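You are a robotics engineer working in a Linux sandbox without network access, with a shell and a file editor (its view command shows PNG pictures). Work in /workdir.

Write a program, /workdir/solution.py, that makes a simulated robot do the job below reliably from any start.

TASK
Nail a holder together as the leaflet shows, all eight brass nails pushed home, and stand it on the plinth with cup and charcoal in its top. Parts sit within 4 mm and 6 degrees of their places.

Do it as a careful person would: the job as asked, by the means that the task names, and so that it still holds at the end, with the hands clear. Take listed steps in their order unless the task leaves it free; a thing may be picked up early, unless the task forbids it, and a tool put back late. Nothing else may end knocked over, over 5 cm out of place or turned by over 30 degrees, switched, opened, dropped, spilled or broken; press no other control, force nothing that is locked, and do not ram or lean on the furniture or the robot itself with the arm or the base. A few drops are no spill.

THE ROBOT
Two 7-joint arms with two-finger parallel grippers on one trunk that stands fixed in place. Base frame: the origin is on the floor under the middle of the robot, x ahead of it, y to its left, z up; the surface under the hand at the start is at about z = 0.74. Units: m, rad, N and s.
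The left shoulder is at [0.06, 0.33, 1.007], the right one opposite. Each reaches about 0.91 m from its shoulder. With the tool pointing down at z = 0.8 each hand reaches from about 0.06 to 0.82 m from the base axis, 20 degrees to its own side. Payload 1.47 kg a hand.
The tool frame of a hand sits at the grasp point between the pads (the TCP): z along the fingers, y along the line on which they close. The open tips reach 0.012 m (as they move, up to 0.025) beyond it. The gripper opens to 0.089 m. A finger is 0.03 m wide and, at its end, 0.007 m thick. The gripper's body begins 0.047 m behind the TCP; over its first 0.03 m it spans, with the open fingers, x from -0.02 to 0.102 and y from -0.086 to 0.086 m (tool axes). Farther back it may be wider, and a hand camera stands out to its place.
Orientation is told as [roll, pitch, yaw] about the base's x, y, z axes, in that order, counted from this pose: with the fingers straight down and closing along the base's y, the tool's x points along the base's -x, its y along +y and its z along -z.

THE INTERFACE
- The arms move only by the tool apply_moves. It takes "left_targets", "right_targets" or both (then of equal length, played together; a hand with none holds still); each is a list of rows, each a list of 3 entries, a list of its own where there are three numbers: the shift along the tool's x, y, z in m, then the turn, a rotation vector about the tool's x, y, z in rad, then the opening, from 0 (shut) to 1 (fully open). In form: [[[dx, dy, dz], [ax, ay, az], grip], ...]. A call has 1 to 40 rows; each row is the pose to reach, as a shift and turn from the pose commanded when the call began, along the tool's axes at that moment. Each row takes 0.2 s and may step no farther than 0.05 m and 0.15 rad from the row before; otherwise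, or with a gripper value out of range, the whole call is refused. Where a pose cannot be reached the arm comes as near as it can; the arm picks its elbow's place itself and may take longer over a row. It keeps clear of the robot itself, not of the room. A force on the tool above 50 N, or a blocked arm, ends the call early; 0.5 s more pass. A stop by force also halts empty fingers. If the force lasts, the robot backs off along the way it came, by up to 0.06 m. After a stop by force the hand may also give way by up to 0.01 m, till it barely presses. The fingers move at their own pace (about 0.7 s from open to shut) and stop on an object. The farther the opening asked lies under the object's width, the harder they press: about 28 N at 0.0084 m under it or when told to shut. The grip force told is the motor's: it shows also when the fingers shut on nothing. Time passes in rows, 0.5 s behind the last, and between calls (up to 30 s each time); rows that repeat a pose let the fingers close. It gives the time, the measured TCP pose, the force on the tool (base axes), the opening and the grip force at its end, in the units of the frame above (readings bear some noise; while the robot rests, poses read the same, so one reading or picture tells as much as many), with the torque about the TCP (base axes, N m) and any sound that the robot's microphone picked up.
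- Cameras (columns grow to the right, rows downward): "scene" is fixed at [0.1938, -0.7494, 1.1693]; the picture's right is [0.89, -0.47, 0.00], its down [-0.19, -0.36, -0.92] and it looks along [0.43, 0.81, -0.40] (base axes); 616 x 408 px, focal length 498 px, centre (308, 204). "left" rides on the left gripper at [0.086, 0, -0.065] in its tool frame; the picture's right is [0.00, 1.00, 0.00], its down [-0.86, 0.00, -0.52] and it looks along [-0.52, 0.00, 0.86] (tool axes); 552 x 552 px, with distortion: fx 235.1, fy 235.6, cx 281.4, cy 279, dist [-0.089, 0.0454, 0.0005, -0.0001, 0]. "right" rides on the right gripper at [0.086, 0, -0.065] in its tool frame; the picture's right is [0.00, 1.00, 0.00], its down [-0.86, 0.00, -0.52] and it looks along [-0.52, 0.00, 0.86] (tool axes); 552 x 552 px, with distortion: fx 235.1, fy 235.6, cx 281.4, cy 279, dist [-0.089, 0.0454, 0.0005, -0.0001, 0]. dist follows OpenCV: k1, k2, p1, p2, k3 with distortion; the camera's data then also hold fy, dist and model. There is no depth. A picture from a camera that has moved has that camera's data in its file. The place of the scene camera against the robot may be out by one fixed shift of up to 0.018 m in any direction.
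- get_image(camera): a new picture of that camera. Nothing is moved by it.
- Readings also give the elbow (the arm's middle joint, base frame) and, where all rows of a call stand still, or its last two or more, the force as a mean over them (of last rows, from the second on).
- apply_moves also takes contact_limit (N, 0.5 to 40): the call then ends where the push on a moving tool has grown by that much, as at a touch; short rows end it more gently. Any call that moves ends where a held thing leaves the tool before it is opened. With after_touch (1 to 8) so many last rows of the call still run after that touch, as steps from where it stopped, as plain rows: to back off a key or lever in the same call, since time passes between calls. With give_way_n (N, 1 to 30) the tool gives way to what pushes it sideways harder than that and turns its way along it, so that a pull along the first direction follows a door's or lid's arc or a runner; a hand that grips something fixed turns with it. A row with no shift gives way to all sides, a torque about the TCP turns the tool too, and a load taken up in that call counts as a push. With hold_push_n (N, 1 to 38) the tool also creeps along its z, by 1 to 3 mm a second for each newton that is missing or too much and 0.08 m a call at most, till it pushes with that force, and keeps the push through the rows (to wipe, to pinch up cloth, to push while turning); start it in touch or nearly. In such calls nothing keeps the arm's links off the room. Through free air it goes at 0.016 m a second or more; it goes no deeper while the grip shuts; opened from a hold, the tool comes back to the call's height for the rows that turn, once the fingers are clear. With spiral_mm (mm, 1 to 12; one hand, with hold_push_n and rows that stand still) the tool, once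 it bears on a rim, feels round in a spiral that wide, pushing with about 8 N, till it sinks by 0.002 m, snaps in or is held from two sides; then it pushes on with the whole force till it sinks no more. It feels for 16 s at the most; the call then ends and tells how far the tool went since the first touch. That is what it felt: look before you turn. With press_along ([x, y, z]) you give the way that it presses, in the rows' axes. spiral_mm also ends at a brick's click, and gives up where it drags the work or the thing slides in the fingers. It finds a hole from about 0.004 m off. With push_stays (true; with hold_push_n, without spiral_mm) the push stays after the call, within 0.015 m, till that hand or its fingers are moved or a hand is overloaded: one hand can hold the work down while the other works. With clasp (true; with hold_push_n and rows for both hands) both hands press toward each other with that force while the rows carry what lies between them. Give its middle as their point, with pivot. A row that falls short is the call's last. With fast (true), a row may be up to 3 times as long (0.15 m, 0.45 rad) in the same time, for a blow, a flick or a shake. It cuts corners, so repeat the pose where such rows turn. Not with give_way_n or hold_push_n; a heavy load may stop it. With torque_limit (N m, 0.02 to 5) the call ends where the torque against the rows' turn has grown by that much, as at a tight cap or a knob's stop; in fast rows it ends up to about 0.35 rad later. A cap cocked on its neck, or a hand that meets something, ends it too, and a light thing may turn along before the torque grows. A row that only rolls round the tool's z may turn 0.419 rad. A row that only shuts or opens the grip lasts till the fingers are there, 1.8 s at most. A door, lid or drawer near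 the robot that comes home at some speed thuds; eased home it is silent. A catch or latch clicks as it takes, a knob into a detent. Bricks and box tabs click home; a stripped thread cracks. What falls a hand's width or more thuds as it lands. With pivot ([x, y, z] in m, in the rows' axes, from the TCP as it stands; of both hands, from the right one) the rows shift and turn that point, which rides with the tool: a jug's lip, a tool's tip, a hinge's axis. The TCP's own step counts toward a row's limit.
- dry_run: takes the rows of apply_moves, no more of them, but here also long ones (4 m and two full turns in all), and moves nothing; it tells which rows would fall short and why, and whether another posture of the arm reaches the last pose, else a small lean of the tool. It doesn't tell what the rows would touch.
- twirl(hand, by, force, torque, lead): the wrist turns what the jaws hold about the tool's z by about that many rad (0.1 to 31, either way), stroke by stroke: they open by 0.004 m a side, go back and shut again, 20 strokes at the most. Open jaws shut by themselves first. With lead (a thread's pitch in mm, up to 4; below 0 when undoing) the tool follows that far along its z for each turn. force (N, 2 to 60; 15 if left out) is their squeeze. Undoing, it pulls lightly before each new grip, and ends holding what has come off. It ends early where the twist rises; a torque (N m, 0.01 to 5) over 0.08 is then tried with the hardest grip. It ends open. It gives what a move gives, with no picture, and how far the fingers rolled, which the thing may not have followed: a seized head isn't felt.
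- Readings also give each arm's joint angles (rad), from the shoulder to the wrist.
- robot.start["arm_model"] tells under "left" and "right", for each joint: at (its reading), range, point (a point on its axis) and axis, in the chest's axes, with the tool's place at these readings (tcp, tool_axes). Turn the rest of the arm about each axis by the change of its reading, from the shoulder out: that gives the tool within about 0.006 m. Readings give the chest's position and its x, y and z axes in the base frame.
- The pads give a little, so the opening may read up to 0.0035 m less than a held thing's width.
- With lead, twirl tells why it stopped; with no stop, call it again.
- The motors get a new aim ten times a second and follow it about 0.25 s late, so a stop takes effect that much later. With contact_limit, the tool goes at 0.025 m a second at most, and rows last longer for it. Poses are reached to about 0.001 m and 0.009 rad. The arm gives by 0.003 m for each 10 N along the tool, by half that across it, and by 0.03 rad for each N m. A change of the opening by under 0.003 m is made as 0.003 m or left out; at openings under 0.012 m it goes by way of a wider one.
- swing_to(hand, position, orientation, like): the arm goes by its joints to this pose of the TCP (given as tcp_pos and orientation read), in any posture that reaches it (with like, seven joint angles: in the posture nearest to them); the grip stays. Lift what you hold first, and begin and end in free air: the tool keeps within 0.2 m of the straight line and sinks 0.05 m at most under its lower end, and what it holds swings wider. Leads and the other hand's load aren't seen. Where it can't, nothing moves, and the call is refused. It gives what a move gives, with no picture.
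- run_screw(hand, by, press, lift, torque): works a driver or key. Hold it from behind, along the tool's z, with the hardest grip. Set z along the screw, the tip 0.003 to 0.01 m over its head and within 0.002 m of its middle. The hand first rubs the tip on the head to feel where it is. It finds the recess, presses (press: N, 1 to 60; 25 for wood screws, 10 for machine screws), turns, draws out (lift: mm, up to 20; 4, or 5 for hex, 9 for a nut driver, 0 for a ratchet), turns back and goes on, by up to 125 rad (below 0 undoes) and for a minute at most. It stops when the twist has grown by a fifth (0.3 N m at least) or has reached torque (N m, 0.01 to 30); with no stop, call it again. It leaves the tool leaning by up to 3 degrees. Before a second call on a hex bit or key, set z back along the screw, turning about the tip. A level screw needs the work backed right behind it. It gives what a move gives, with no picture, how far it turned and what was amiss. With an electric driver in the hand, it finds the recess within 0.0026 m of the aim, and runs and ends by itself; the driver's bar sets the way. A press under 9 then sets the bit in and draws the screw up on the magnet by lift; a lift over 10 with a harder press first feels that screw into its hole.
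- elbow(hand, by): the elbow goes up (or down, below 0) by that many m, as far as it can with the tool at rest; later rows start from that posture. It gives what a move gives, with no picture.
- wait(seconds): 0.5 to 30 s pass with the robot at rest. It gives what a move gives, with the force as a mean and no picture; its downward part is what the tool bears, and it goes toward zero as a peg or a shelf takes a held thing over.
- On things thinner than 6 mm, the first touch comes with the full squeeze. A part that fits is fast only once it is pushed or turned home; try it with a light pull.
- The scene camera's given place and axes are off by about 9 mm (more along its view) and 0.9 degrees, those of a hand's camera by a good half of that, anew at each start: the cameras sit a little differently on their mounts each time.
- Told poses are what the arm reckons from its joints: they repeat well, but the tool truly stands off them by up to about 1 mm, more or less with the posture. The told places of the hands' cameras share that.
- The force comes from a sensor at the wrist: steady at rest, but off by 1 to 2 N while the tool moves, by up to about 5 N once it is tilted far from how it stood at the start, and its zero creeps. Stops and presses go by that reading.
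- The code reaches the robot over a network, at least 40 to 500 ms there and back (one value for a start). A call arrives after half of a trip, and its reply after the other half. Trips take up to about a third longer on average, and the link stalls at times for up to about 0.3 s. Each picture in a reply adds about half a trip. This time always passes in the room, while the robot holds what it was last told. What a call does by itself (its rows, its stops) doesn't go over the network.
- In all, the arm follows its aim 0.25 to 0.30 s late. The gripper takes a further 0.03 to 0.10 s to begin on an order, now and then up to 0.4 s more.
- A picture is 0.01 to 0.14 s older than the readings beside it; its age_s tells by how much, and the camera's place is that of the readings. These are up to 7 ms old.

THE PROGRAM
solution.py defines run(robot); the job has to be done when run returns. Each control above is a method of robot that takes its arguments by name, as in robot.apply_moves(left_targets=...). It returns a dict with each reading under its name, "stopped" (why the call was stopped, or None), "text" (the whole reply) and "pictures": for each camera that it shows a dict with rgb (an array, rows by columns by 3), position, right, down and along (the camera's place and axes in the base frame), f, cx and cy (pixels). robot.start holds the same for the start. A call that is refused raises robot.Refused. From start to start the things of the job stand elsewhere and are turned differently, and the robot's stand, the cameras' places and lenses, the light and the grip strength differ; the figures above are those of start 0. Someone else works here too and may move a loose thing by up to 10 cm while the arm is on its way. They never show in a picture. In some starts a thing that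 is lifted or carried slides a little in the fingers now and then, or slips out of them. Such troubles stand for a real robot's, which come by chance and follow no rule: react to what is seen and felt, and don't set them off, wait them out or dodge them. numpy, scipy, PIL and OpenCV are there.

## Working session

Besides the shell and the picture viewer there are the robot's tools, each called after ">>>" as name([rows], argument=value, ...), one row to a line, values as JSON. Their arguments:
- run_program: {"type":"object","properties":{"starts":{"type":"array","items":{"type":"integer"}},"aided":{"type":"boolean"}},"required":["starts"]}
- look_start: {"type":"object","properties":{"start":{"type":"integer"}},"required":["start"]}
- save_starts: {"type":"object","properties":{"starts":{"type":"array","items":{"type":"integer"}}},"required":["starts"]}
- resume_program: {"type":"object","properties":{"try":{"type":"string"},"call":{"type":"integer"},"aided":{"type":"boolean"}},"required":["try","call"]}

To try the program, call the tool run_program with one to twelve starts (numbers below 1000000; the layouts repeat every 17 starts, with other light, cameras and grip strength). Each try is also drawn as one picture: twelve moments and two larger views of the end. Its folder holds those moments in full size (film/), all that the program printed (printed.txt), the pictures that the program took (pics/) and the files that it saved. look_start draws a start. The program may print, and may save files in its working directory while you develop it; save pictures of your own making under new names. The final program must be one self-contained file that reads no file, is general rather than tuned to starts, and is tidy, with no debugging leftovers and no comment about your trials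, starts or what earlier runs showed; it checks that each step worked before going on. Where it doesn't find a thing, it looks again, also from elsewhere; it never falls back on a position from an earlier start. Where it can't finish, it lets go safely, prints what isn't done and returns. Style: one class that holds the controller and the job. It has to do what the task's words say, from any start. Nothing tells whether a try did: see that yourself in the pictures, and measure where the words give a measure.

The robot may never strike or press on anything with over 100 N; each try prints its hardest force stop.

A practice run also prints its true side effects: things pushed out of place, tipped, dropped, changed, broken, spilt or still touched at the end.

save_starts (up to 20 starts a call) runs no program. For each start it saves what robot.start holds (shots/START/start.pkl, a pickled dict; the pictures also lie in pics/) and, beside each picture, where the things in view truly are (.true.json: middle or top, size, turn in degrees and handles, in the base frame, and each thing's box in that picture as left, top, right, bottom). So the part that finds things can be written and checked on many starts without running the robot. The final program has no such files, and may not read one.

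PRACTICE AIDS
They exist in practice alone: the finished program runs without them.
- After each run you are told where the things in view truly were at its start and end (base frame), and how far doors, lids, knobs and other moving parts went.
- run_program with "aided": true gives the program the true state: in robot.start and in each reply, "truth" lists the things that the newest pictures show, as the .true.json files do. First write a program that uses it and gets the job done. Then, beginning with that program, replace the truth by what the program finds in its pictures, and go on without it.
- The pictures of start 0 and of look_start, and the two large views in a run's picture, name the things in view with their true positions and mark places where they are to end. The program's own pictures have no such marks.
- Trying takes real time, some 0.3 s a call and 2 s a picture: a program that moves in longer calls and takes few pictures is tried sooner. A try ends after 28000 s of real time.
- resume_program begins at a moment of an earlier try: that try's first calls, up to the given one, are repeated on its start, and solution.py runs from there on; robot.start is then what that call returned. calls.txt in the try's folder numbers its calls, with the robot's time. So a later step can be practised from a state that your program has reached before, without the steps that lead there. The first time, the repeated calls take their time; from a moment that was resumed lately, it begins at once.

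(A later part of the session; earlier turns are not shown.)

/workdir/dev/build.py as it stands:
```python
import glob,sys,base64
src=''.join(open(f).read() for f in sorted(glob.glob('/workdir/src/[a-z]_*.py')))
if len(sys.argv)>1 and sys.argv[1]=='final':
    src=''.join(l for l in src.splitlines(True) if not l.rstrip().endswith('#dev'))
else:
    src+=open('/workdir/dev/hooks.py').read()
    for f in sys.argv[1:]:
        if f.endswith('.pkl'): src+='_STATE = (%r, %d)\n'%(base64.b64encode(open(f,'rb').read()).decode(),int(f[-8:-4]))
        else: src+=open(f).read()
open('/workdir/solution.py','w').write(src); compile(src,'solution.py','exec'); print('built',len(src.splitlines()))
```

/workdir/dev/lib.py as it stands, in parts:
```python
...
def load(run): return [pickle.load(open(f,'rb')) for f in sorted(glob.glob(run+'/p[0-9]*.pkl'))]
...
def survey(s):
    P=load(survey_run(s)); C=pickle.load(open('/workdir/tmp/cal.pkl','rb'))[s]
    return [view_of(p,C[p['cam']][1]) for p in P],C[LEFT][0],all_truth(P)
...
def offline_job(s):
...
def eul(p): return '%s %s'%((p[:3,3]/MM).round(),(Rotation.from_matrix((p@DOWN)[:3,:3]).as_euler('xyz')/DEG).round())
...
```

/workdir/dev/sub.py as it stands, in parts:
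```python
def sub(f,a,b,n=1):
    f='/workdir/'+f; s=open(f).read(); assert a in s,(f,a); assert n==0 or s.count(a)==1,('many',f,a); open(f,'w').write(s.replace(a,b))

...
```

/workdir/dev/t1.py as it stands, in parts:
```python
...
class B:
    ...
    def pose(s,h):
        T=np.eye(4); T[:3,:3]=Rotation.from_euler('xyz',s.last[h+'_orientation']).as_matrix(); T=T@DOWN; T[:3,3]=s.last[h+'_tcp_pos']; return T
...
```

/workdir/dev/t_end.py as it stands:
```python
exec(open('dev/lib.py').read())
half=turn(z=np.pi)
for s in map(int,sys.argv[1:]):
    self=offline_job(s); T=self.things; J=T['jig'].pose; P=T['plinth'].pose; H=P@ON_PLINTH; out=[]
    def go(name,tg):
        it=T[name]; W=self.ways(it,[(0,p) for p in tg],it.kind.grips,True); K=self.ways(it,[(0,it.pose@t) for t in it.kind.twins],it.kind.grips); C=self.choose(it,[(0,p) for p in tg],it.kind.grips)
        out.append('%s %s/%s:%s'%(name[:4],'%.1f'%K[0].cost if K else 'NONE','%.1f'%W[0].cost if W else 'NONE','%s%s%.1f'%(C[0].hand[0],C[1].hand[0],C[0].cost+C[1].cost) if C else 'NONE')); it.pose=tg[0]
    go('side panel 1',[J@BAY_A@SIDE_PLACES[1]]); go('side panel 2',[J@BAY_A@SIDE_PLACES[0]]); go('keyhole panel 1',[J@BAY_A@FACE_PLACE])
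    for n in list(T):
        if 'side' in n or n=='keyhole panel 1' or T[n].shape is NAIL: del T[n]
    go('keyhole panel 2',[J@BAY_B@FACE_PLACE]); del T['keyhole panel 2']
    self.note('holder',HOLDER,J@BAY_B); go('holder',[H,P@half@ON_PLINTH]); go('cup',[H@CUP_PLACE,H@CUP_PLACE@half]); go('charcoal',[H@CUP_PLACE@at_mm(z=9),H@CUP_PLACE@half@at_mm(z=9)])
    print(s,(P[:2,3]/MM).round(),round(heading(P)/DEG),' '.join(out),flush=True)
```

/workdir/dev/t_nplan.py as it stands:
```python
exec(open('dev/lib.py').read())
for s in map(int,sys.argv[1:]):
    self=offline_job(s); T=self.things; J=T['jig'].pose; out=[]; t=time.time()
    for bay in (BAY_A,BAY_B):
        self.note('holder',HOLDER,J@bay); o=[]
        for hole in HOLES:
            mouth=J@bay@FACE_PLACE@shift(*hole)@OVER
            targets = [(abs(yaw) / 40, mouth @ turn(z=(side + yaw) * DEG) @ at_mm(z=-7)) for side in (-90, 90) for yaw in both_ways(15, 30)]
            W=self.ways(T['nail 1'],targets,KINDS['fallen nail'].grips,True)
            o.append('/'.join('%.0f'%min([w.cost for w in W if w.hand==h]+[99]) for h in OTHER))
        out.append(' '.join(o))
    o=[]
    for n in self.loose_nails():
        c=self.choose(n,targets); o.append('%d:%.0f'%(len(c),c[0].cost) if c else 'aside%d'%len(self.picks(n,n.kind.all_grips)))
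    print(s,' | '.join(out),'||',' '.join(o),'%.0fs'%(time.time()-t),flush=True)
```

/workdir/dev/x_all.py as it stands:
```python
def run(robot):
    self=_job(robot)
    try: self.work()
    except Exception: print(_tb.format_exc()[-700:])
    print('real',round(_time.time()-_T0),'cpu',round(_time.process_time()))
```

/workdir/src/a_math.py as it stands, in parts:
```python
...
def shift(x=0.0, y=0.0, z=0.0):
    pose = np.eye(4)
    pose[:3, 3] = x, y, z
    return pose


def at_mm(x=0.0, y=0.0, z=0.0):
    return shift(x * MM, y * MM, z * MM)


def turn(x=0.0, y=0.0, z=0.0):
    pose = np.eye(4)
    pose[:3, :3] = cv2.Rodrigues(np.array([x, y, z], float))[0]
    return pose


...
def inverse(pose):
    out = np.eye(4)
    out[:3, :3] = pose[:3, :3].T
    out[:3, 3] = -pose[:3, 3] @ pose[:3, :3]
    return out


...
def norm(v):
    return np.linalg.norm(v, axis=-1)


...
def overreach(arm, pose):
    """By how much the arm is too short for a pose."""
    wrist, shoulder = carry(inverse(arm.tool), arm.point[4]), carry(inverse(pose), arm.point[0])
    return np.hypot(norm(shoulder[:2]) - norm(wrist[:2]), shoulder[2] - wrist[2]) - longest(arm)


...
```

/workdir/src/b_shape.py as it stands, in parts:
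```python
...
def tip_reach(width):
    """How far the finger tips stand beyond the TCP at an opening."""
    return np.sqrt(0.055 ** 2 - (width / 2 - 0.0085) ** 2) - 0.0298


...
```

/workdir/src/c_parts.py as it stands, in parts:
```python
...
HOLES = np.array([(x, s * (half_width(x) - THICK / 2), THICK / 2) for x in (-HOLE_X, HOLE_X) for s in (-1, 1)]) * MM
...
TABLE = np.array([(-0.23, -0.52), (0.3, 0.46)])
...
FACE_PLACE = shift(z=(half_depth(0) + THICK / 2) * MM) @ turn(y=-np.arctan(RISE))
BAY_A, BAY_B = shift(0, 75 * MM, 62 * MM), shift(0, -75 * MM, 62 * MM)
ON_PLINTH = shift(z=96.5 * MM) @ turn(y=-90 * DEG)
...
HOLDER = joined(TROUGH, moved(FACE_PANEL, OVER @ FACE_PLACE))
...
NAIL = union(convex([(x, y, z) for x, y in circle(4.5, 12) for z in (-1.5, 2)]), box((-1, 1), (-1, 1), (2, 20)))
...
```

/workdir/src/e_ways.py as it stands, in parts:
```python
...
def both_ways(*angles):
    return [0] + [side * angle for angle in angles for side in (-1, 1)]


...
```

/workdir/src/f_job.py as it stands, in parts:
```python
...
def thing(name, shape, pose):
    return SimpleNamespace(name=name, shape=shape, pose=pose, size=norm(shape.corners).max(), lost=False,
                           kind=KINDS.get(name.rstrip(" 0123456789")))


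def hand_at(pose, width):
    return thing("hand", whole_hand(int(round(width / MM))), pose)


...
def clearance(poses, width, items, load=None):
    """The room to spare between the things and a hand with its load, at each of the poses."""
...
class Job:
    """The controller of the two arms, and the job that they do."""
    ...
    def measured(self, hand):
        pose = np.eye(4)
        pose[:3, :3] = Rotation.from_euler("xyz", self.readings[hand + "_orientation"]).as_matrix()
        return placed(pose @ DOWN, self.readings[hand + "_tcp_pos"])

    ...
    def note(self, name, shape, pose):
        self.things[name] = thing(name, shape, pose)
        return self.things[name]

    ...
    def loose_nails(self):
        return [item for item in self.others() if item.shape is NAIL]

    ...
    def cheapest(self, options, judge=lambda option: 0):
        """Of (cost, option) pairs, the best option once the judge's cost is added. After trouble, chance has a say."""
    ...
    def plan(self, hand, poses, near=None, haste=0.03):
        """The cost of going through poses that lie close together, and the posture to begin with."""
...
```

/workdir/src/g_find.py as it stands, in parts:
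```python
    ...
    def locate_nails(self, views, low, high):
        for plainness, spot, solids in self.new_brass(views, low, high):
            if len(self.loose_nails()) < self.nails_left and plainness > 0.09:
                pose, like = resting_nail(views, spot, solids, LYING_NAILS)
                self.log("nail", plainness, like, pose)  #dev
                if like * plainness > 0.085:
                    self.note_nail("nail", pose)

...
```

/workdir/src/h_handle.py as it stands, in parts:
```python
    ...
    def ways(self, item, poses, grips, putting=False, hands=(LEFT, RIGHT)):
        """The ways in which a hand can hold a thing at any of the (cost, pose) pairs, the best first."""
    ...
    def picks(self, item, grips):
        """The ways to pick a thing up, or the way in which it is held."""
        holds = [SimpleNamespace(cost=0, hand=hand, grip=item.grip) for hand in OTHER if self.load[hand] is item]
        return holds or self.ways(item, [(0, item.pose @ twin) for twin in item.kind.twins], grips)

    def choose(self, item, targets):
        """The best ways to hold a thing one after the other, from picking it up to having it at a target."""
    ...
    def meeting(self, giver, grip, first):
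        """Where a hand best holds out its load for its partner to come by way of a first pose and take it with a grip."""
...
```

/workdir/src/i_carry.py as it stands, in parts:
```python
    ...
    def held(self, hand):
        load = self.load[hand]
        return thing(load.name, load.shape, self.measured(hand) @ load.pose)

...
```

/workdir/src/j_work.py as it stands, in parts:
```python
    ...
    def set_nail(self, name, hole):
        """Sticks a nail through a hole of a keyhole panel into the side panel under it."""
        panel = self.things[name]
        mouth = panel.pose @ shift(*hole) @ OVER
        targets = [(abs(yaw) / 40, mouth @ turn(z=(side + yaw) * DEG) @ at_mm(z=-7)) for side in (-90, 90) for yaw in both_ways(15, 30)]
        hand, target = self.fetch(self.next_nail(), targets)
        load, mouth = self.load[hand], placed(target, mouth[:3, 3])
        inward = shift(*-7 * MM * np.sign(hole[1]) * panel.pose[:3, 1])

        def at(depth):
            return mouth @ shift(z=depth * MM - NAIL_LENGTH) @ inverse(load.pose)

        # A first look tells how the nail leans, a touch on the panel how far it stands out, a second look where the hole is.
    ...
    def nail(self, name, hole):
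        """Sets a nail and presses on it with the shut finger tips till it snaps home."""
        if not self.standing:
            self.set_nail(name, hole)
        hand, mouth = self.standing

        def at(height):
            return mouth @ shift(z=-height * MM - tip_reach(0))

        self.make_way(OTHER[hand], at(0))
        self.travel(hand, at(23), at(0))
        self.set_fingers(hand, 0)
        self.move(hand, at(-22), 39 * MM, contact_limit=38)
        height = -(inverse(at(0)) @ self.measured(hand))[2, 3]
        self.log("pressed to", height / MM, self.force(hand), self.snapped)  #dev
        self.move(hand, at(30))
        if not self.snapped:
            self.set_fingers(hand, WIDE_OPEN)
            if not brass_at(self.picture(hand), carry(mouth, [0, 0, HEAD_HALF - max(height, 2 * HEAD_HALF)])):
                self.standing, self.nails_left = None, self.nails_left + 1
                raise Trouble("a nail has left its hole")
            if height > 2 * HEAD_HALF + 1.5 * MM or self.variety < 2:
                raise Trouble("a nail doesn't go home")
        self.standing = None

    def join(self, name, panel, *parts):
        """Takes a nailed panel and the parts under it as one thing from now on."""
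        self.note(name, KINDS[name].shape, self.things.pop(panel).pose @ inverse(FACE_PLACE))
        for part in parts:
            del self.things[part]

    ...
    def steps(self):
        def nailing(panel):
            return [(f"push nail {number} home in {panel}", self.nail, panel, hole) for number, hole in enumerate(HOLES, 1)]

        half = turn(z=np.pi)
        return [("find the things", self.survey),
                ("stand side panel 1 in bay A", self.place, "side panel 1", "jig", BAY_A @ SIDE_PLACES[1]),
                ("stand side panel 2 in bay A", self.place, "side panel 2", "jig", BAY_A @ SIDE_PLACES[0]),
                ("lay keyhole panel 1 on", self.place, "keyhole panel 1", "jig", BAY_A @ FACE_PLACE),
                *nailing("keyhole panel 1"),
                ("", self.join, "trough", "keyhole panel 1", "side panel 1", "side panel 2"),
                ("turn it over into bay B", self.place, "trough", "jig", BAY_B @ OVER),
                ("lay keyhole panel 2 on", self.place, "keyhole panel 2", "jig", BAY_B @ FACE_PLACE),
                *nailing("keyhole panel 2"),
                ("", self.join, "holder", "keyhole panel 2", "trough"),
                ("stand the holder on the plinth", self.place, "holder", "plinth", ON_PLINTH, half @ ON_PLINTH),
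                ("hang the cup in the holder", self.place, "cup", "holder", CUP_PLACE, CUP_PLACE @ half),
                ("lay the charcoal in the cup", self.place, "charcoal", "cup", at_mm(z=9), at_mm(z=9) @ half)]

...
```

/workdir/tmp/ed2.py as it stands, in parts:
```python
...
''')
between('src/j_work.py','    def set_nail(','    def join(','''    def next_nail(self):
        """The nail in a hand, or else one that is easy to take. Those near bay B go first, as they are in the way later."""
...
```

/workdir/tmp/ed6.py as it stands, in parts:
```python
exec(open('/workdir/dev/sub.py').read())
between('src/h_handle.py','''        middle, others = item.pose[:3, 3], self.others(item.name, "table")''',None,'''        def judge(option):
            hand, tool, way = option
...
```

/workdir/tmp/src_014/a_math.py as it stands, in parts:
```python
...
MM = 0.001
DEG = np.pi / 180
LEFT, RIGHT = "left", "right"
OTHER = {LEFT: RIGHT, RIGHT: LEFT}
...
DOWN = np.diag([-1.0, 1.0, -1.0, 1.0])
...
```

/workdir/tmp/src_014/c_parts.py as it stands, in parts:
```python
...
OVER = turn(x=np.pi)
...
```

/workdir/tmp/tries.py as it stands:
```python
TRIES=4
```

```bash
cd /workdir && cat > tmp/e.py <<'EOF'
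exec(open('/workdir/dev/sub.py').read())
sub('src/j_work.py','@ at_mm(z=-7))','@ at_mm(z=-10))')
sub('src/j_work.py','''        hand, mouth = self.standing

        def at(height):
            return mouth @ shift(z=-height * MM - tip_reach(0))
''','''        hand, mouth = self.standing
        leans = [(abs(lean) / 2, turn(y=lean * DEG) @ shift(lean / 3 * MM, 0, -tip_reach(0))) for lean in both_ways(7, 14, 20)]
        tips = self.cheapest(leans, lambda tips: min(self.plan(hand, [mouth @ at_mm(z=-23) @ tips, mouth @ tips])[0], 99))

        def at(height):
            return mouth @ at_mm(z=-height) @ tips
''')
sub('src/j_work.py','height = -(inverse(at(0)) @ self.measured(hand))[2, 3]','height = (at(0) - self.measured(hand))[:3, 3] @ mouth[:3, 2]')
sub('src/h_handle.py','''        """The ways to pick a thing up, or the way in which it is held."""
        holds = [SimpleNamespace(cost=0, hand=hand, grip=item.grip) for hand in OTHER if self.load[hand] is item]
        return holds or self.ways(item, [(0, item.pose @ twin) for twin in item.kind.twins], grips)
''','''        """The ways to pick a thing up, or the way in which it is held. A nail is rather pushed than taken awkwardly."""
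        holds = [SimpleNamespace(cost=0, hand=hand, grip=item.grip) for hand in OTHER if self.load[hand] is item]
        return holds or [way for way in self.ways(item, [(0, item.pose @ twin) for twin in item.kind.twins], grips)
                         if item.shape is not NAIL or way.cost < 12 + 2 * self.variety]
''')
EOF
python3 tmp/e.py
sed -i 's/at_mm(z=-7)/at_mm(z=-10)/' dev/t_nplan.py
cat > dev/t_meet.py <<'EOF'
exec(open('dev/lib.py').read())
for s in map(int,sys.argv[1:]):
    self=offline_job(s); T=self.things; J=T['jig'].pose
    for k in ('side panel 1','side panel 2','keyhole panel 1','keyhole panel 2'): del T[k]
    self.note('holder',HOLDER,J@BAY_B)
    mouth=J@BAY_B@FACE_PLACE@shift(*HOLES[3])@OVER
    targets = [(abs(yaw) / 40, mouth @ turn(z=(side + yaw) * DEG) @ at_mm(z=-10)) for side in (-90, 90) for yaw in both_ways(15, 30)]
    for n in self.loose_nails():
        if self.picks(n,n.kind.grips): continue
        t=time.time(); c=self.choose(n,targets)
        if not c: print(s,n.name,'no chain',len(self.picks(n,n.kind.all_grips))); continue
        G=n.kind.all_grips
        print(s,n.name,[(w.hand,round(w.cost,1),[g is w.grip for g in G].index(True)) for w in c],'%.0fs'%(time.time()-t),flush=True)
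        del T[n.name]
        for a,b in zip(c,c[1:]):
            if a.hand==b.hand: continue
            self.load={LEFT:None,RIGHT:None}; L=self.load[a.hand]=thing(n.name,NAIL,inverse(a.grip.tool)); L.width=a.grip.width; L.grip=a.grip
            near = b.grip.tool @ shift(z=-0.02 - 0.45 * L.size); far = near @ shift(x=-0.075, z=-0.03); t=time.time()
            try:
                p=self.meeting(a.hand,b.grip,far); H=[hand_at(a.grip.tool,a.grip.width)]
                print('    ',a.hand,eul(p),'->',eul(p@L.pose@b.grip.tool),'angle',round(np.arccos(a.grip.tool[:3,2]@b.grip.tool[:3,2])/DEG),'gap',(clearance([far,near,b.grip.tool],b.grip.opening,H)/MM).round(1),'%.0fs'%(time.time()-t),flush=True)
            except Trouble as e: print('    ',e,'%.0fs'%(time.time()-t))
        self.load={LEFT:None,RIGHT:None}; T[n.name]=n
EOF
dev/T dev/t_meet.py 1 3 4 7 8 2 12 -- 10 11 13 14 15 16 5
```

```text
1 nail 3 [('left', np.float64(2.0), 427), ('right', np.float64(1.0), 29), ('left', np.float64(0.0), 1)] 3s
     left [ 711. -163.  849.] [-47.  15.  59.] -> [ 705. -215.  853.] [ -45.   22. -155.] angle 90 gap [35.1 19.3  3.7] 0s
     right [412. 113. 885.] [ -47.   62. -133.] -> [416. 169. 896.] [ 70. -20. 180.] angle 140 gap [51.  22.5  3.9] 1s
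1 nail 4 [('left', np.float64(2.0), 427), ('right', np.float64(1.0), 21), ('left', np.float64(0.0), 1)] 3s
     left [ 690. -170.  838.] [-21.  43. 100.] -> [ 706. -214.  854.] [ -45.   15. -155.] angle 90 gap [32.2 19.3  4. ] 0s
     right [413. 116. 950.] [ -90.  -30. -180.] -> [413. 170. 950.] [-90. -60.   0.] angle 180 gap [63.4 33.4  4.4] 5s
1 nail 6 no chain 46
3 nail 1 [('left', np.float64(6.0), 493), ('right', np.float64(1.0), 22), ('left', np.float64(0.1), 1)] 4s
     left [453.  -6. 836.] [-21.  42.  69.] -> [462. -53. 854.] [45. -8. -0.] angle 90 gap [52.2 19.3  1.6] 1s
     right [466. -75. 883.] [ 64.  68. -27.] -> [463. -19. 893.] [-80. -20.  -0.] angle 160 gap [54.9 26.7  3. ] 1s
4 nail 4 [('right', np.float64(4.6), 432), ('left', np.float64(1.0), 26), ('right', np.float64(0.0), 0)] 15s
     right [ 500. -354.  807.] [-38. -15. 142.] -> [ 472. -317.  815.] [  40.    8. -169.] angle 75 gap [46.9 18.   0.3] 0s
     left [ 477. -293.  885.] [-27.  68.  64.] -> [ 475. -348.  897.] [ 70. -10.   0.] angle 140 gap [51.  22.5  3.9] 1s
7 nail 8 [('right', np.float64(3.1), 360), ('left', np.float64(1.0), 28), ('right', np.float64(0.0), 1)] 6s
     right [ 517. -222.  882.] [-21. -45.  98.] -> [ 528. -176.  903.] [ 45.  22. 180.] angle 90 gap [49.5 30.7  4.1] 1s
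     left [ 535. -155.  901.] [  24.  -41. -115.] -> [ 531. -210.  888.] [ 96. -18.  -9.] angle 140 gap [51.  22.5  3.9] 1s
8 nail 6 [('left', np.float64(4.2), 404), ('right', np.float64(1.0), 28), ('left', np.float64(0.0), 0)] 3s
     left [ 623. -219.  847.] [  42.  -25. -138.] -> [ 597. -264.  853.] [ 45. -19.  -0.] angle 90 gap [47.4 27.6  4.6] 0s
     right [ 603. -286.  885.] [-47. -62. 133.] -> [ 599. -231.  896.] [-70. -20.   0.] angle 140 gap [51.  22.5  3.9] 1s
8 nail 7 [('left', np.float64(6.8), 526), ('right', np.float64(1.0), 25), ('left', np.float64(0.0), 1)] 3s
     left [ 626. -220.  844.] [  43.  -16. -159.] -> [ 601. -264.  854.] [ -45.    7. -178.] angle 91 gap [70.5 18.9  1.5] 0s
     right [ 600. -286.  883.] [ -45.   76. -135.] -> [ 602. -230.  893.] [ 80. -10. 180.] angle 160 gap [54.9 26.7  3. ] 1s
2 nail 6 no chain 0
2 nail 8 no chain 2
12 nail 3 [('left', np.float64(2.0), 426), ('right', np.float64(1.0), 23), ('left', np.float64(2.4), 3)] 2s
     left [ 558. -227.  839.] [-22. -41. -61.] -> [ 575. -274.  854.] [-45.  -2. 180.] angle 90 gap [45.6 29.8  3.7] 0s
     right [ 581. -295.  886.] [-75. -48. 165.] -> [ 574. -240.  894.] [-77. -38.  -5.] angle 159 gap [57.3 24.7  2.7] 1s
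12 nail 6 [('left', np.float64(2.4), 449), ('right', np.float64(1.0), 23), ('left', np.float64(2.4), 3)] 2s
     left [ 562. -226.  832.] [-22.  45.  81.] -> [ 569. -274.  853.] [ -45.   23. -180.] angle 90 gap [40.5 19.3  4.7] 0s
     right [ 581. -295.  886.] [-75. -48. 165.] -> [ 574. -240.  894.] [-77. -38.  -5.] angle 159 gap [57.3 24.7  2.7] 1s
12 nail 8 no chain 0
10 nail 6 [('right', np.float64(3.1), 426), ('left', np.float64(1.0), 29), ('right', np.float64(0.0), 0)] 4s
     right [ 400. -170.  837.] [ 26. -39.  44.] -> [ 422. -126.  854.] [-45.  -8.  -0.] angle 90 gap [74.9 24.7  3.7] 1s
     left [ 422. -103.  885.] [ 47.  62. 133.] -> [ 426. -159.  896.] [ -70.  -20. -180.] angle 140 gap [51.  22.5  3.9] 1s
11 nail 6 [('left', np.float64(2.1), 426), ('right', np.float64(1.0), 25), ('left', np.float64(0.0), 0)] 4s
     left [ 618. -238.  847.] [  47.  -25. -133.] -> [ 595. -284.  852.] [-45.  29. 180.] angle 90 gap [74.1 29.8  3.7] 1s
     right [406.  28. 933.] [-113.   22. -179.] -> [416.  77. 959.] [-26.  58.  49.] angle 160 gap [54.9 26.7  3. ] 5s
13 nail 1 [('left', np.float64(2.0), 427), ('right', np.float64(1.0), 24), ('left', np.float64(0.0), 0)] 3s
     left [ 480. -178.  839.] [-22.  41.  61.] -> [ 463. -225.  854.] [45. -2. -0.] angle 90 gap [45.6 19.3  3.7] 0s
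     right [ 464. -246.  883.] [-45. -76. 135.] -> [ 463. -191.  893.] [-80. -10.   0.] angle 160 gap [54.9 26.7  3. ] 1s
13 nail 4 [('left', np.float64(2.4), 426), ('right', np.float64(1.0), 23), ('left', np.float64(0.0), 0)] 3s
     left [ 448. -178.  808.] [-50. -22. -46.] -> [ 471. -225.  812.] [-45. -32. 180.] angle 90 gap [45.6 29.8  3.7] 0s
     right [ 464. -246.  883.] [-45. -76. 135.] -> [ 463. -191.  893.] [ 80.  10. 180.] angle 160 gap [54.9 26.7  3. ] 2s
13 nail 5 [('left', np.float64(3.2), 361), ('right', np.float64(1.0), 24), ('left', np.float64(0.0), 1)] 4s
     left [ 474. -177.  836.] [ 20.  42. 111.] -> [ 465. -225.  854.] [45.  7. -0.] angle 90 gap [27.2 19.3  1.6] 1s
     right [ 464. -246.  883.] [-45. -76. 135.] -> [ 463. -191.  893.] [ 80.  10. 180.] angle 160 gap [54.9 26.7  3. ] 2s
13 nail 6 no chain 45
14 nail 5 [('right', np.float64(8.3), 474), ('left', np.float64(1.0), 27), ('right', np.float64(0.3), 0)] 4s
     right [484.  -9. 892.] [-22. -34. 119.] -> [462.  33. 905.] [-40.  -3.   3.] angle 79 gap [37.1 26.   2.5] 1s
     left [465.  57. 885.] [  47.  -62. -133.] -> [461.   1. 896.] [ 70. -20.   0.] angle 140 gap [51.  22.5  3.9] 2s
15 nail 3 [('left', np.float64(2.8), 405), ('right', np.float64(1.0), 29), ('left', np.float64(0.1), 1)] 3s
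     left [486. -21. 852.] [-8. 19. 61.] -> [464. -69. 847.] [ -70.   -3. -179.] angle 90 gap [35.1 19.3  4.6] 1s
     right [464. -87. 835.] [ 27.  68. -64.] -> [462. -31. 847.] [ 70.  10. 180.] angle 140 gap [51.  22.5  3.9] 2s
16 nail 3 [('right', np.float64(5.1), 514), ('left', np.float64(1.0), 26), ('right', np.float64(1.8), 2)] 3s
     right [ 702. -293.  851.] [-55. -30. 150.] -> [ 662. -261.  850.] [  45.   45. -155.] angle 90 gap [58.4 30.6  2.6] 1s
     left [ 675. -233.  885.] [-28.  68.  68.] -> [ 674. -288.  896.] [ 71. -13.  -3.] angle 139 gap [49.1 21.1  3.3] 1s
5 nail 8 no chain 0
```

```bash
cd /workdir && sed -i "s/C=self.choose(it,\[(0,p) for p in tg\],it.kind.grips)/C=self.choose(it,[(0,p) for p in tg])/" dev/t_end.py && dev/T dev/t_end.py 0 1 2 3 4 5 6 7 8 -- 9 10 11 12 13 14 15 16; cat dev/t_find.py
```

```text
0 [ 582. -112.] -143 side 0.1/0.0:ll0.1 side 0.4/0.0:ll0.4 keyh 0.3/0.6:ll0.9 keyh 0.3/0.0:ll0.4 hold 0.0/0.0:ll2.3 cup 0.0/0.6:rr0.6 char 0.0/4.9:rr4.9
1 [607. -75.] -90 side 0.1/0.0:ll0.1 side 0.4/0.0:ll0.4 keyh 0.3/0.6:ll0.9 keyh 0.3/0.0:ll0.4 hold 0.0/0.0:lr0.0 cup 0.0/0.6:rr0.6 char 0.1/4.9:rr5.0
2 [564. -67.] -80 side 0.2/0.0:ll0.3 side 0.7/0.0:ll0.8 keyh 0.3/0.6:ll0.9 keyh 0.3/0.0:ll0.4 hold 0.0/0.0:rr3.0 cup 0.0/0.6:rr0.6 char 0.0/4.9:rr4.9
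3 [ 663. -139.] 70 side 0.0/0.0:ll0.1 side 0.1/0.0:ll0.1 keyh 0.3/0.6:ll0.9 keyh 0.3/0.0:ll0.4 hold 0.0/0.0:rr1.7 cup 0.0/0.6:rr0.6 char 0.0/4.9:rr4.9
4 [305.  37.] -8 side 1.2/0.0:ll1.2 side 2.2/0.0:ll2.2 keyh 0.4/0.9:ll1.7 keyh 0.4/0.0:ll0.4 hold 0.0/0.0:rr0.6 cup 0.0/0.6:rr0.6 char 1.6/4.9:rr7.4
5 [ 504. -115.] 163 side 1.1/0.0:ll1.2 side 2.2/0.1:ll2.2 keyh 0.5/0.8:ll1.3 keyh 0.5/0.0:ll0.5 hold 0.0/0.0:rr2.1 cup 0.0/0.6:rr0.6 char 0.0/4.9:rr4.9
6 [ 435. -163.] -102 side 2.4/0.2:ll2.9 side 2.9/0.0:ll3.9 keyh 0.8/0.7:ll1.5 keyh 0.7/0.0:ll0.7 hold 0.0/0.0:rr3.4 cup 0.2/0.6:rr0.8 char 0.1/4.9:rr5.3
7 [ 554. -366.] 125 side 1.1/0.0:ll1.1 side 1.8/0.0:ll2.0 keyh 0.3/0.9:ll1.3 keyh 0.3/0.0:ll0.4 hold 0.0/0.0:rr2.9 cup 1.9/0.6:rr2.7 char 1.1/4.9:rr6.3
8 [579. -49.] 25 side 0.1/0.0:ll0.1 side 0.2/0.0:ll0.3 keyh 0.3/0.6:ll0.9 keyh 0.3/0.0:ll0.4 hold 0.0/0.0:ll1.6 cup 0.1/0.6:rr0.6 char 0.0/4.9:rr4.9
9 [ 553. -188.] -77 side 0.4/0.0:ll0.5 side 1.2/0.0:ll1.2 keyh 0.3/0.6:ll0.9 keyh 0.3/0.0:ll0.4 hold 0.0/0.0:rr2.4 cup 0.0/0.6:rr0.6 char 0.1/4.9:rr5.0
10 [ 576. -227.] -96 side 0.1/0.0:ll0.1 side 0.3/0.0:ll0.4 keyh 0.3/0.6:ll0.9 keyh 0.3/0.0:ll0.4 hold 0.0/0.0:rr2.5 cup 0.0/0.6:rr0.6 char 0.0/4.9:rr4.9
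11 [ 622. -120.] -68 side 0.1/0.0:ll0.1 side 0.4/0.0:ll0.4 keyh 0.3/0.6:ll0.9 keyh 0.3/0.0:ll0.4 hold 0.0/0.0:rr1.5 cup 0.4/0.6:rr1.4 char 0.8/4.9:rr6.3
12 [742. -65.] 16 side 0.0/0.0:ll0.0 side 0.0/0.2:ll0.2 keyh 0.3/0.6:ll0.9 keyh 0.3/0.0:ll0.4 hold 0.2/0.5:lr0.7 cup NONE/5.6:NONE char 0.4/5.6:rr6.4
13 [615.  -2.] -100 side 0.1/0.0:ll0.2 side 0.2/0.0:ll0.2 keyh 0.3/0.6:ll0.9 keyh 0.3/0.0:ll0.4 hold 0.0/0.0:lr0.1 cup 0.0/0.6:rr0.6 char 0.4/4.9:rr5.7
14 [ 647. -223.] -89 side 0.0/0.0:ll0.1 side 0.1/0.0:ll0.1 keyh 0.3/0.6:ll0.9 keyh 0.3/0.0:ll0.4 hold 0.0/0.0:rr2.9 cup 0.0/0.6:rr0.6 char 0.7/4.9:rr6.3
15 [ 648. -163.] 37 side 0.0/0.0:ll0.1 side 0.1/0.0:ll0.1 keyh 0.3/0.6:ll0.9 keyh 0.3/0.0:ll0.4 hold 0.0/0.0:rr3.0 cup 0.1/0.6:rr0.7 char 0.0/4.9:rr4.9
16 [ 571. -371.] 79 side 0.0/0.0:ll0.1 side 0.1/0.0:ll0.1 keyh 0.3/0.6:ll0.9 keyh 0.3/0.0:ll0.4 hold 0.0/0.0:rr0.3 cup 0.3/0.6:rr0.9 char 0.0/4.9:rr4.9
exec(open('dev/lib.py').read())
LYING=[0.01,0.01,0.001,0.002,0.002,0.1]
for s in map(int,sys.argv[1:]):
    V,J,T=survey(s); O=true_things(T,J); known=[(JIG,J)]
    c=J[:2,3]; line='%d'%s
    for name,shape,rest,lo,hi,yaws,n,cell in [('leaflet',LEAFLET,np.eye(4),(0.05,-0.15),(0.25,0.15),np.arange(-10,11,2),1,5),
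        ('face',FACE_PANEL,FACE_REST,(-0.3,0.1),(0.3,0.55),np.arange(0,360,4),2,2.5),('side',SIDE_PANEL,SIDE_REST,(-0.3,0.1),(0.3,0.55),np.arange(0,360,3),2,2.5),
        ('nail block',NAIL_BLOCK,np.eye(4),(-0.3,-0.6),(0.3,0.2),np.arange(0,180,4),1,2.5),
        ('plinth',PLINTH,np.eye(4),(-0.3,-0.6),(0.3,0.2),np.arange(0,180,5),1,2.5),('cup',CUP,np.eye(4),(-0.3,-0.6),(0.3,0.2),np.arange(0,180,5),1,2.5),('charcoal',CHARCOAL,np.eye(4),(-0.3,-0.6),(0.3,0.2),np.zeros(1),1,2)]:
        t0=time.time(); around=sum((solids_at(a,b) for a,b in known),[])
        hits=search(V,shape,shift(z=0.74)@rest,c+lo,c+hi,yaws*DEG,6*n,cell*MM); t1=time.time()
        fits=sorted([fit_pose(V,shape,p,LYING,around,reaches=(4,2,1.5))[:2]+(sc,k) for k,(sc,p) in enumerate(hits)],key=lambda f:-f[1])
        tr=[o[2] for o in O if o[0]==name]
        def err(p):
            if not tr: return 0,0
            t=min(tr,key=lambda t:norm(t[:2,3]-p[:2,3])); a=wrap(heading(p)-heading(t))
            if name in('plinth','cup','nail block'): a=wrap(2*a)/2
            if name=='charcoal': a=0
            return norm(t[:2,3]-p[:2,3])/MM,a/DEG
        good=[f for f in fits if err(f[0])[0]<6 and abs(err(f[0])[1])<5]; bad=[f for f in fits if not any(f is g for g in good)]
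        print(s,name,' '.join('%.2f(%.2f #%d e%.1f %.1f)'%(f[1],f[2],f[3],*err(f[0])) for f in good[:n]),'| bad',' '.join('%.2f(%.2f e%.0f %.0f)'%(f[1],f[2],*err(f[0])) for f in bad[:1]),'t %.1f %.1f'%(t1-t0,time.time()-t1))
        known+=[(shape,f[0]) for f in good[:n]]
```

```bash
cd /workdir && cat > tmp/t.py <<'EOF'
exec(open('dev/lib.py').read())
self=offline_job(12); T=self.things; it=T['cup']; print(eul(it.pose@DOWN))
for n in list(T):
    if T[n].shape is NAIL: del T[n]
H=T['plinth'].pose@ON_PLINTH; self.note('holder',HOLDER,H)
for k,v in T.items(): print(k,eul(v.pose@DOWN))
for i,g in enumerate(it.kind.grips):
    tool=it.pose@g.tool
    print(i,round(g.width/MM),eul(tool),{k:round(clearance([tool],g.opening,[v])[0]/MM,1) for k,v in T.items() if clearance([tool],g.opening,[v])[0]<0.004},[round(self.plan(h,[shift(z=.07)@tool,tool])[0],1) for h in OTHER],[round(overreach(self.arm[h],tool)/MM) for h in OTHER])
W=self.picks(it,it.kind.all_grips); print([(w.hand,round(w.cost,1),[g is w.grip for g in it.kind.all_grips].index(True)) for w in W])
EOF
python3 tmp/t.py
```

```text
[ 900. -221.  740.] [0. 0. 8.]
table [  0.   0. 740.] [ 0. -0.  0.]
jig [733. 171. 740.] [-0.  0.  0.]
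plinth [742. -65. 740.] [ 0. -0. 16.]
side panel 1 [610. 378. 780.] [ 0. -4. 75.]
side panel 2 [564. 391. 780.] [ 0. -4. 75.]
keyhole panel 1 [744. 429. 764.] [ 0. -0.  8.]
keyhole panel 2 [727. 553. 764.] [ 0. -0.  8.]
cup [ 900. -221.  740.] [0. 0. 8.]
charcoal [ 757. -245.  748.] [ 0. -0.  0.]
nail block [ 612. -120.  740.] [ 0. -0.  0.]
slotted block [587. 384. 740.] [   0.   -0. -105.]
leaflet [848. 140. 740.] [ 0. -0.  0.]
rack [736. 489. 740.] [0. 0. 8.]
borders [733. 171. 740.] [-0.  0.  0.]
holder [742. -65. 836.] [ 16. -90.   0.]
0 71 [ 900. -221.  791.] [0. 0. 8.] {} [inf, inf] [281, 123]
1 71 [ 900. -221.  791.] [   0.    0. -172.] {} [inf, inf] [281, 123]
2 71 [ 898. -221.  792.] [ 0. -8.  8.] {} [inf, inf] [253, 86]
3 71 [ 898. -221.  792.] [   0.    8. -172.] {} [inf, inf] [253, 86]
4 71 [ 902. -221.  792.] [0. 8. 8.] {} [inf, inf] [309, 161]
5 71 [ 902. -221.  792.] [   0.   -8. -172.] {} [inf, inf] [309, 161]
6 71 [ 896. -222.  793.] [  0. -14.   8.] {} [inf, inf] [234, 60]
7 71 [ 896. -222.  793.] [   0.   14. -172.] {} [inf, inf] [234, 60]
8 71 [ 904. -220.  793.] [-0. 14.  8.] {} [inf, inf] [331, 190]
9 71 [ 904. -220.  793.] [   0.  -14. -172.] {'borders': np.float64(-4.0)} [inf, inf] [331, 190]
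10 71 [ 894. -222.  794.] [  0. -20.   8.] {} [inf, inf] [216, 36]
11 71 [ 894. -222.  794.] [   0.   20. -172.] {} [inf, inf] [216, 36]
12 71 [ 906. -220.  794.] [ 0. 20.  8.] {'borders': np.float64(-15.3)} [inf, inf] [353, 218]
13 71 [ 906. -220.  794.] [   0.  -20. -172.] {'borders': np.float64(-15.3)} [inf, inf] [353, 218]
14 84 [ 900. -221.  786.] [-0. -0. 98.] {'cup': np.float64(2.0)} [inf, inf] [280, 122]
15 84 [ 900. -221.  786.] [  0.   0. -82.] {'cup': np.float64(2.0)} [inf, inf] [280, 122]
16 84 [ 900. -223.  787.] [ 0. -8. 98.] {'cup': np.float64(2.0)} [inf, inf] [305, 124]
17 84 [ 900. -223.  787.] [  0.   8. -82.] {'cup': np.float64(2.0)} [inf, inf] [305, 124]
18 84 [ 900. -219.  787.] [ 0.  8. 98.] {'cup': np.float64(2.0)} [inf, inf] [257, 123]
19 84 [ 900. -219.  787.] [  0.  -8. -82.] {'cup': np.float64(2.0)} [inf, inf] [257, 123]
20 84 [ 901. -225.  788.] [  0. -16.  98.] {'cup': np.float64(2.0)} [inf, inf] [331, 126]
21 84 [ 901. -225.  788.] [  0.  16. -82.] {'cup': np.float64(2.0)} [inf, inf] [331, 126]
22 84 [ 899. -217.  788.] [ 0. 16. 98.] {'cup': np.float64(2.0)} [inf, inf] [235, 125]
23 84 [ 899. -217.  788.] [  0. -16. -82.] {'cup': np.float64(2.0)} [inf, inf] [235, 125]
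[('right', np.float64(3.3), 37), ('right', np.float64(6.0), 35)]<sys>:0: UserWarning: Gimbal lock detected. Setting third angle to zero since it is not possible to uniquely determine all angles.
```

```bash
cd /workdir && cat > dev/t_nails.py <<'EOF'
exec(open('dev/lib.py').read())
for s in map(int,sys.argv[1:]):
    V,J,T=survey(s); self=offline_job(s); old=[n.pose for n in self.loose_nails()]
    for n in self.loose_nails(): del self.things[n.name]
    L=[]; Job.log=lambda self,*a:L.append('%.2f*%.2f'%(a[1],a[2]))
    t=time.time(); self.locate_nails(V,*(J[:2,3]+TABLE))
    o=[]
    for n in self.loose_nails():
        p=min(old,key=lambda p:norm(p[:3,3]-n.pose[:3,3])); o.append('%.0f/%.0f'%(norm(p[:3,3]-n.pose[:3,3])/MM,np.arccos(np.clip(p[:3,2]@n.pose[:3,2],-1,1))/DEG))
    print(s,len(V),len(old),len(o),' '.join(o),'|',' '.join(L),'%.0fs'%(time.time()-t),flush=True)
EOF
dev/T dev/t_nails.py 0 1 2 3 4 5 6 7 8 -- 9 10 11 12 13 14 15 16; dev/T dev/t_nplan.py 12 3 6 -- 16 14 4
```

```text
0 12 8 8 1/0 1/0 1/0 1/0 0/0 1/0 0/0 0/0 | 0.24*0.93 0.21*0.94 0.21*0.92 0.20*0.94 0.20*0.92 0.19*0.95 0.19*0.93 0.18*0.93 4s
1 12 8 8 1/0 1/0 1/0 1/0 1/0 1/1 1/0 1/1 | 0.24*0.94 0.24*0.94 0.23*0.93 0.22*0.91 0.21*0.94 0.21*0.93 0.20*0.95 0.20*0.85 4s
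2 12 8 8 1/0 1/0 1/0 1/0 1/0 1/0 1/0 1/0 | 0.22*0.91 0.20*0.95 0.19*0.95 0.18*0.94 0.18*0.87 0.18*0.94 0.15*0.87 0.15*0.93 4s
3 12 8 8 1/0 0/0 0/0 1/0 0/1 1/0 0/0 1/0 | 0.27*0.85 0.26*0.89 0.26*0.91 0.25*0.94 0.23*0.92 0.23*0.94 0.22*0.88 0.21*0.89 5s
4 12 8 8 1/0 1/0 1/0 1/0 1/0 1/0 1/0 1/0 | 0.24*0.94 0.24*0.92 0.24*0.93 0.24*0.89 0.22*0.94 0.21*0.92 0.19*0.91 0.17*0.83 4s
5 12 8 8 1/1 1/0 1/0 1/0 0/0 1/0 0/0 1/128 | 0.23*0.93 0.23*0.93 0.23*0.94 0.23*0.94 0.22*0.93 0.21*0.93 0.19*0.90 0.18*0.94 4s
6 12 8 8 1/0 0/0 1/0 0/0 1/0 1/0 1/1 1/1 | 0.26*0.92 0.25*0.92 0.25*0.93 0.24*0.93 0.23*0.92 0.23*0.93 0.23*0.91 0.18*0.88 4s
7 12 8 8 1/0 1/0 1/0 1/0 1/0 1/0 1/0 1/0 | 0.26*0.94 0.26*0.94 0.25*0.91 0.23*0.93 0.23*0.93 0.22*0.92 0.22*0.91 0.22*0.92 5s
8 12 8 8 1/1 1/0 1/1 1/1 0/1 1/0 1/1 1/1 | 0.25*0.91 0.22*0.91 0.20*0.87 0.19*0.90 0.19*0.90 0.18*0.92 0.18*0.86 0.17*0.91 4s
9 12 8 8 1/0 1/0 1/0 1/0 1/0 0/0 1/0 1/1 | 0.24*0.94 0.22*0.91 0.21*0.94 0.21*0.94 0.20*0.95 0.20*0.93 0.19*0.92 0.18*0.92 4s
10 12 8 8 1/0 1/1 1/1 1/0 1/0 0/0 0/1 0/0 | 0.20*0.93 0.18*0.94 0.17*0.74 0.17*0.87 0.17*0.88 0.17*0.93 0.15*0.89 0.14*0.82 4s
11 12 8 8 1/1 1/0 1/1 1/0 1/0 1/1 1/0 1/0 | 0.20*0.69 0.20*0.63 0.20*0.94 0.19*0.93 0.19*0.93 0.18*0.92 0.17*0.92 0.17*0.93 4s
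12 12 8 8 1/0 1/0 1/0 0/0 0/0 1/0 1/0 1/1 | 0.26*0.93 0.23*0.92 0.22*0.91 0.21*0.94 0.21*0.92 0.19*0.93 0.18*0.93 0.18*0.86 5s
13 12 8 8 1/0 0/0 1/0 1/0 1/0 1/0 1/0 1/0 | 0.26*0.93 0.25*0.91 0.25*0.93 0.25*0.94 0.25*0.93 0.22*0.91 0.22*0.95 0.20*0.94 4s
14 12 8 8 1/0 1/0 1/0 1/0 1/0 0/0 1/0 1/0 | 0.27*0.94 0.22*0.93 0.22*0.94 0.21*0.90 0.21*0.93 0.20*0.92 0.20*0.92 0.19*0.90 4s
15 12 8 8 1/0 1/0 1/0 1/0 1/0 1/0 1/1 1/0 | 0.26*0.91 0.22*0.90 0.20*0.85 0.19*0.92 0.19*0.88 0.17*0.86 0.16*0.92 0.14*0.92 4s
16 12 8 8 1/0 1/0 1/0 1/0 1/0 1/1 1/0 1/0 | 0.21*0.93 0.21*0.93 0.20*0.93 0.20*0.93 0.20*0.88 0.19*0.92 0.19*0.94 0.17*0.93 4s
12 0/99 0/99 2/99 2/99 | 0/2 0/5 4/99 2/99 || 3:3 aside74 3:2 3:2 3:2 3:2 3:2 aside0 28s
3 0/0 0/3 0/4 0/99 | 0/0 0/0 2/0 0/2 || 3:6 2:0 2:3 2:0 2:0 2:0 2:0 2:0 30s
6 0/0 0/1 0/0 0/1 | 0/0 0/0 0/0 0/0 || 2:1 2:4 2:1 2:1 2:1 2:3 2:0 2:1 54s
16 0/0 0/3 0/4 0/99 | 0/0 0/0 2/0 0/2 || 2:1 2:0 3:5 2:0 2:0 2:0 2:0 2:0 23s
14 0/0 0/1 0/2 0/5 | 0/0 0/0 4/0 2/0 || 3:2 2:1 3:2 2:0 3:8 3:2 3:2 2:1 38s
4 0/0 0/1 0/0 0/1 | 0/0 0/0 0/0 0/0 || 2:0 2:0 2:0 3:5 2:0 2:0 2:0 2:0 61s
```

```bash
cd /workdir && echo "TRIES=5" > tmp/tries.py && python3 dev/build.py dev/x_all.py tmp/tries.py && python3 -m pyflakes solution.py 2>/dev/null | head; df -h /workdir | tail -1; du -sh runs
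```

```text
built 2097
/dev/vda        252G  4.7G   77G   6% /
3.2G	runs
```

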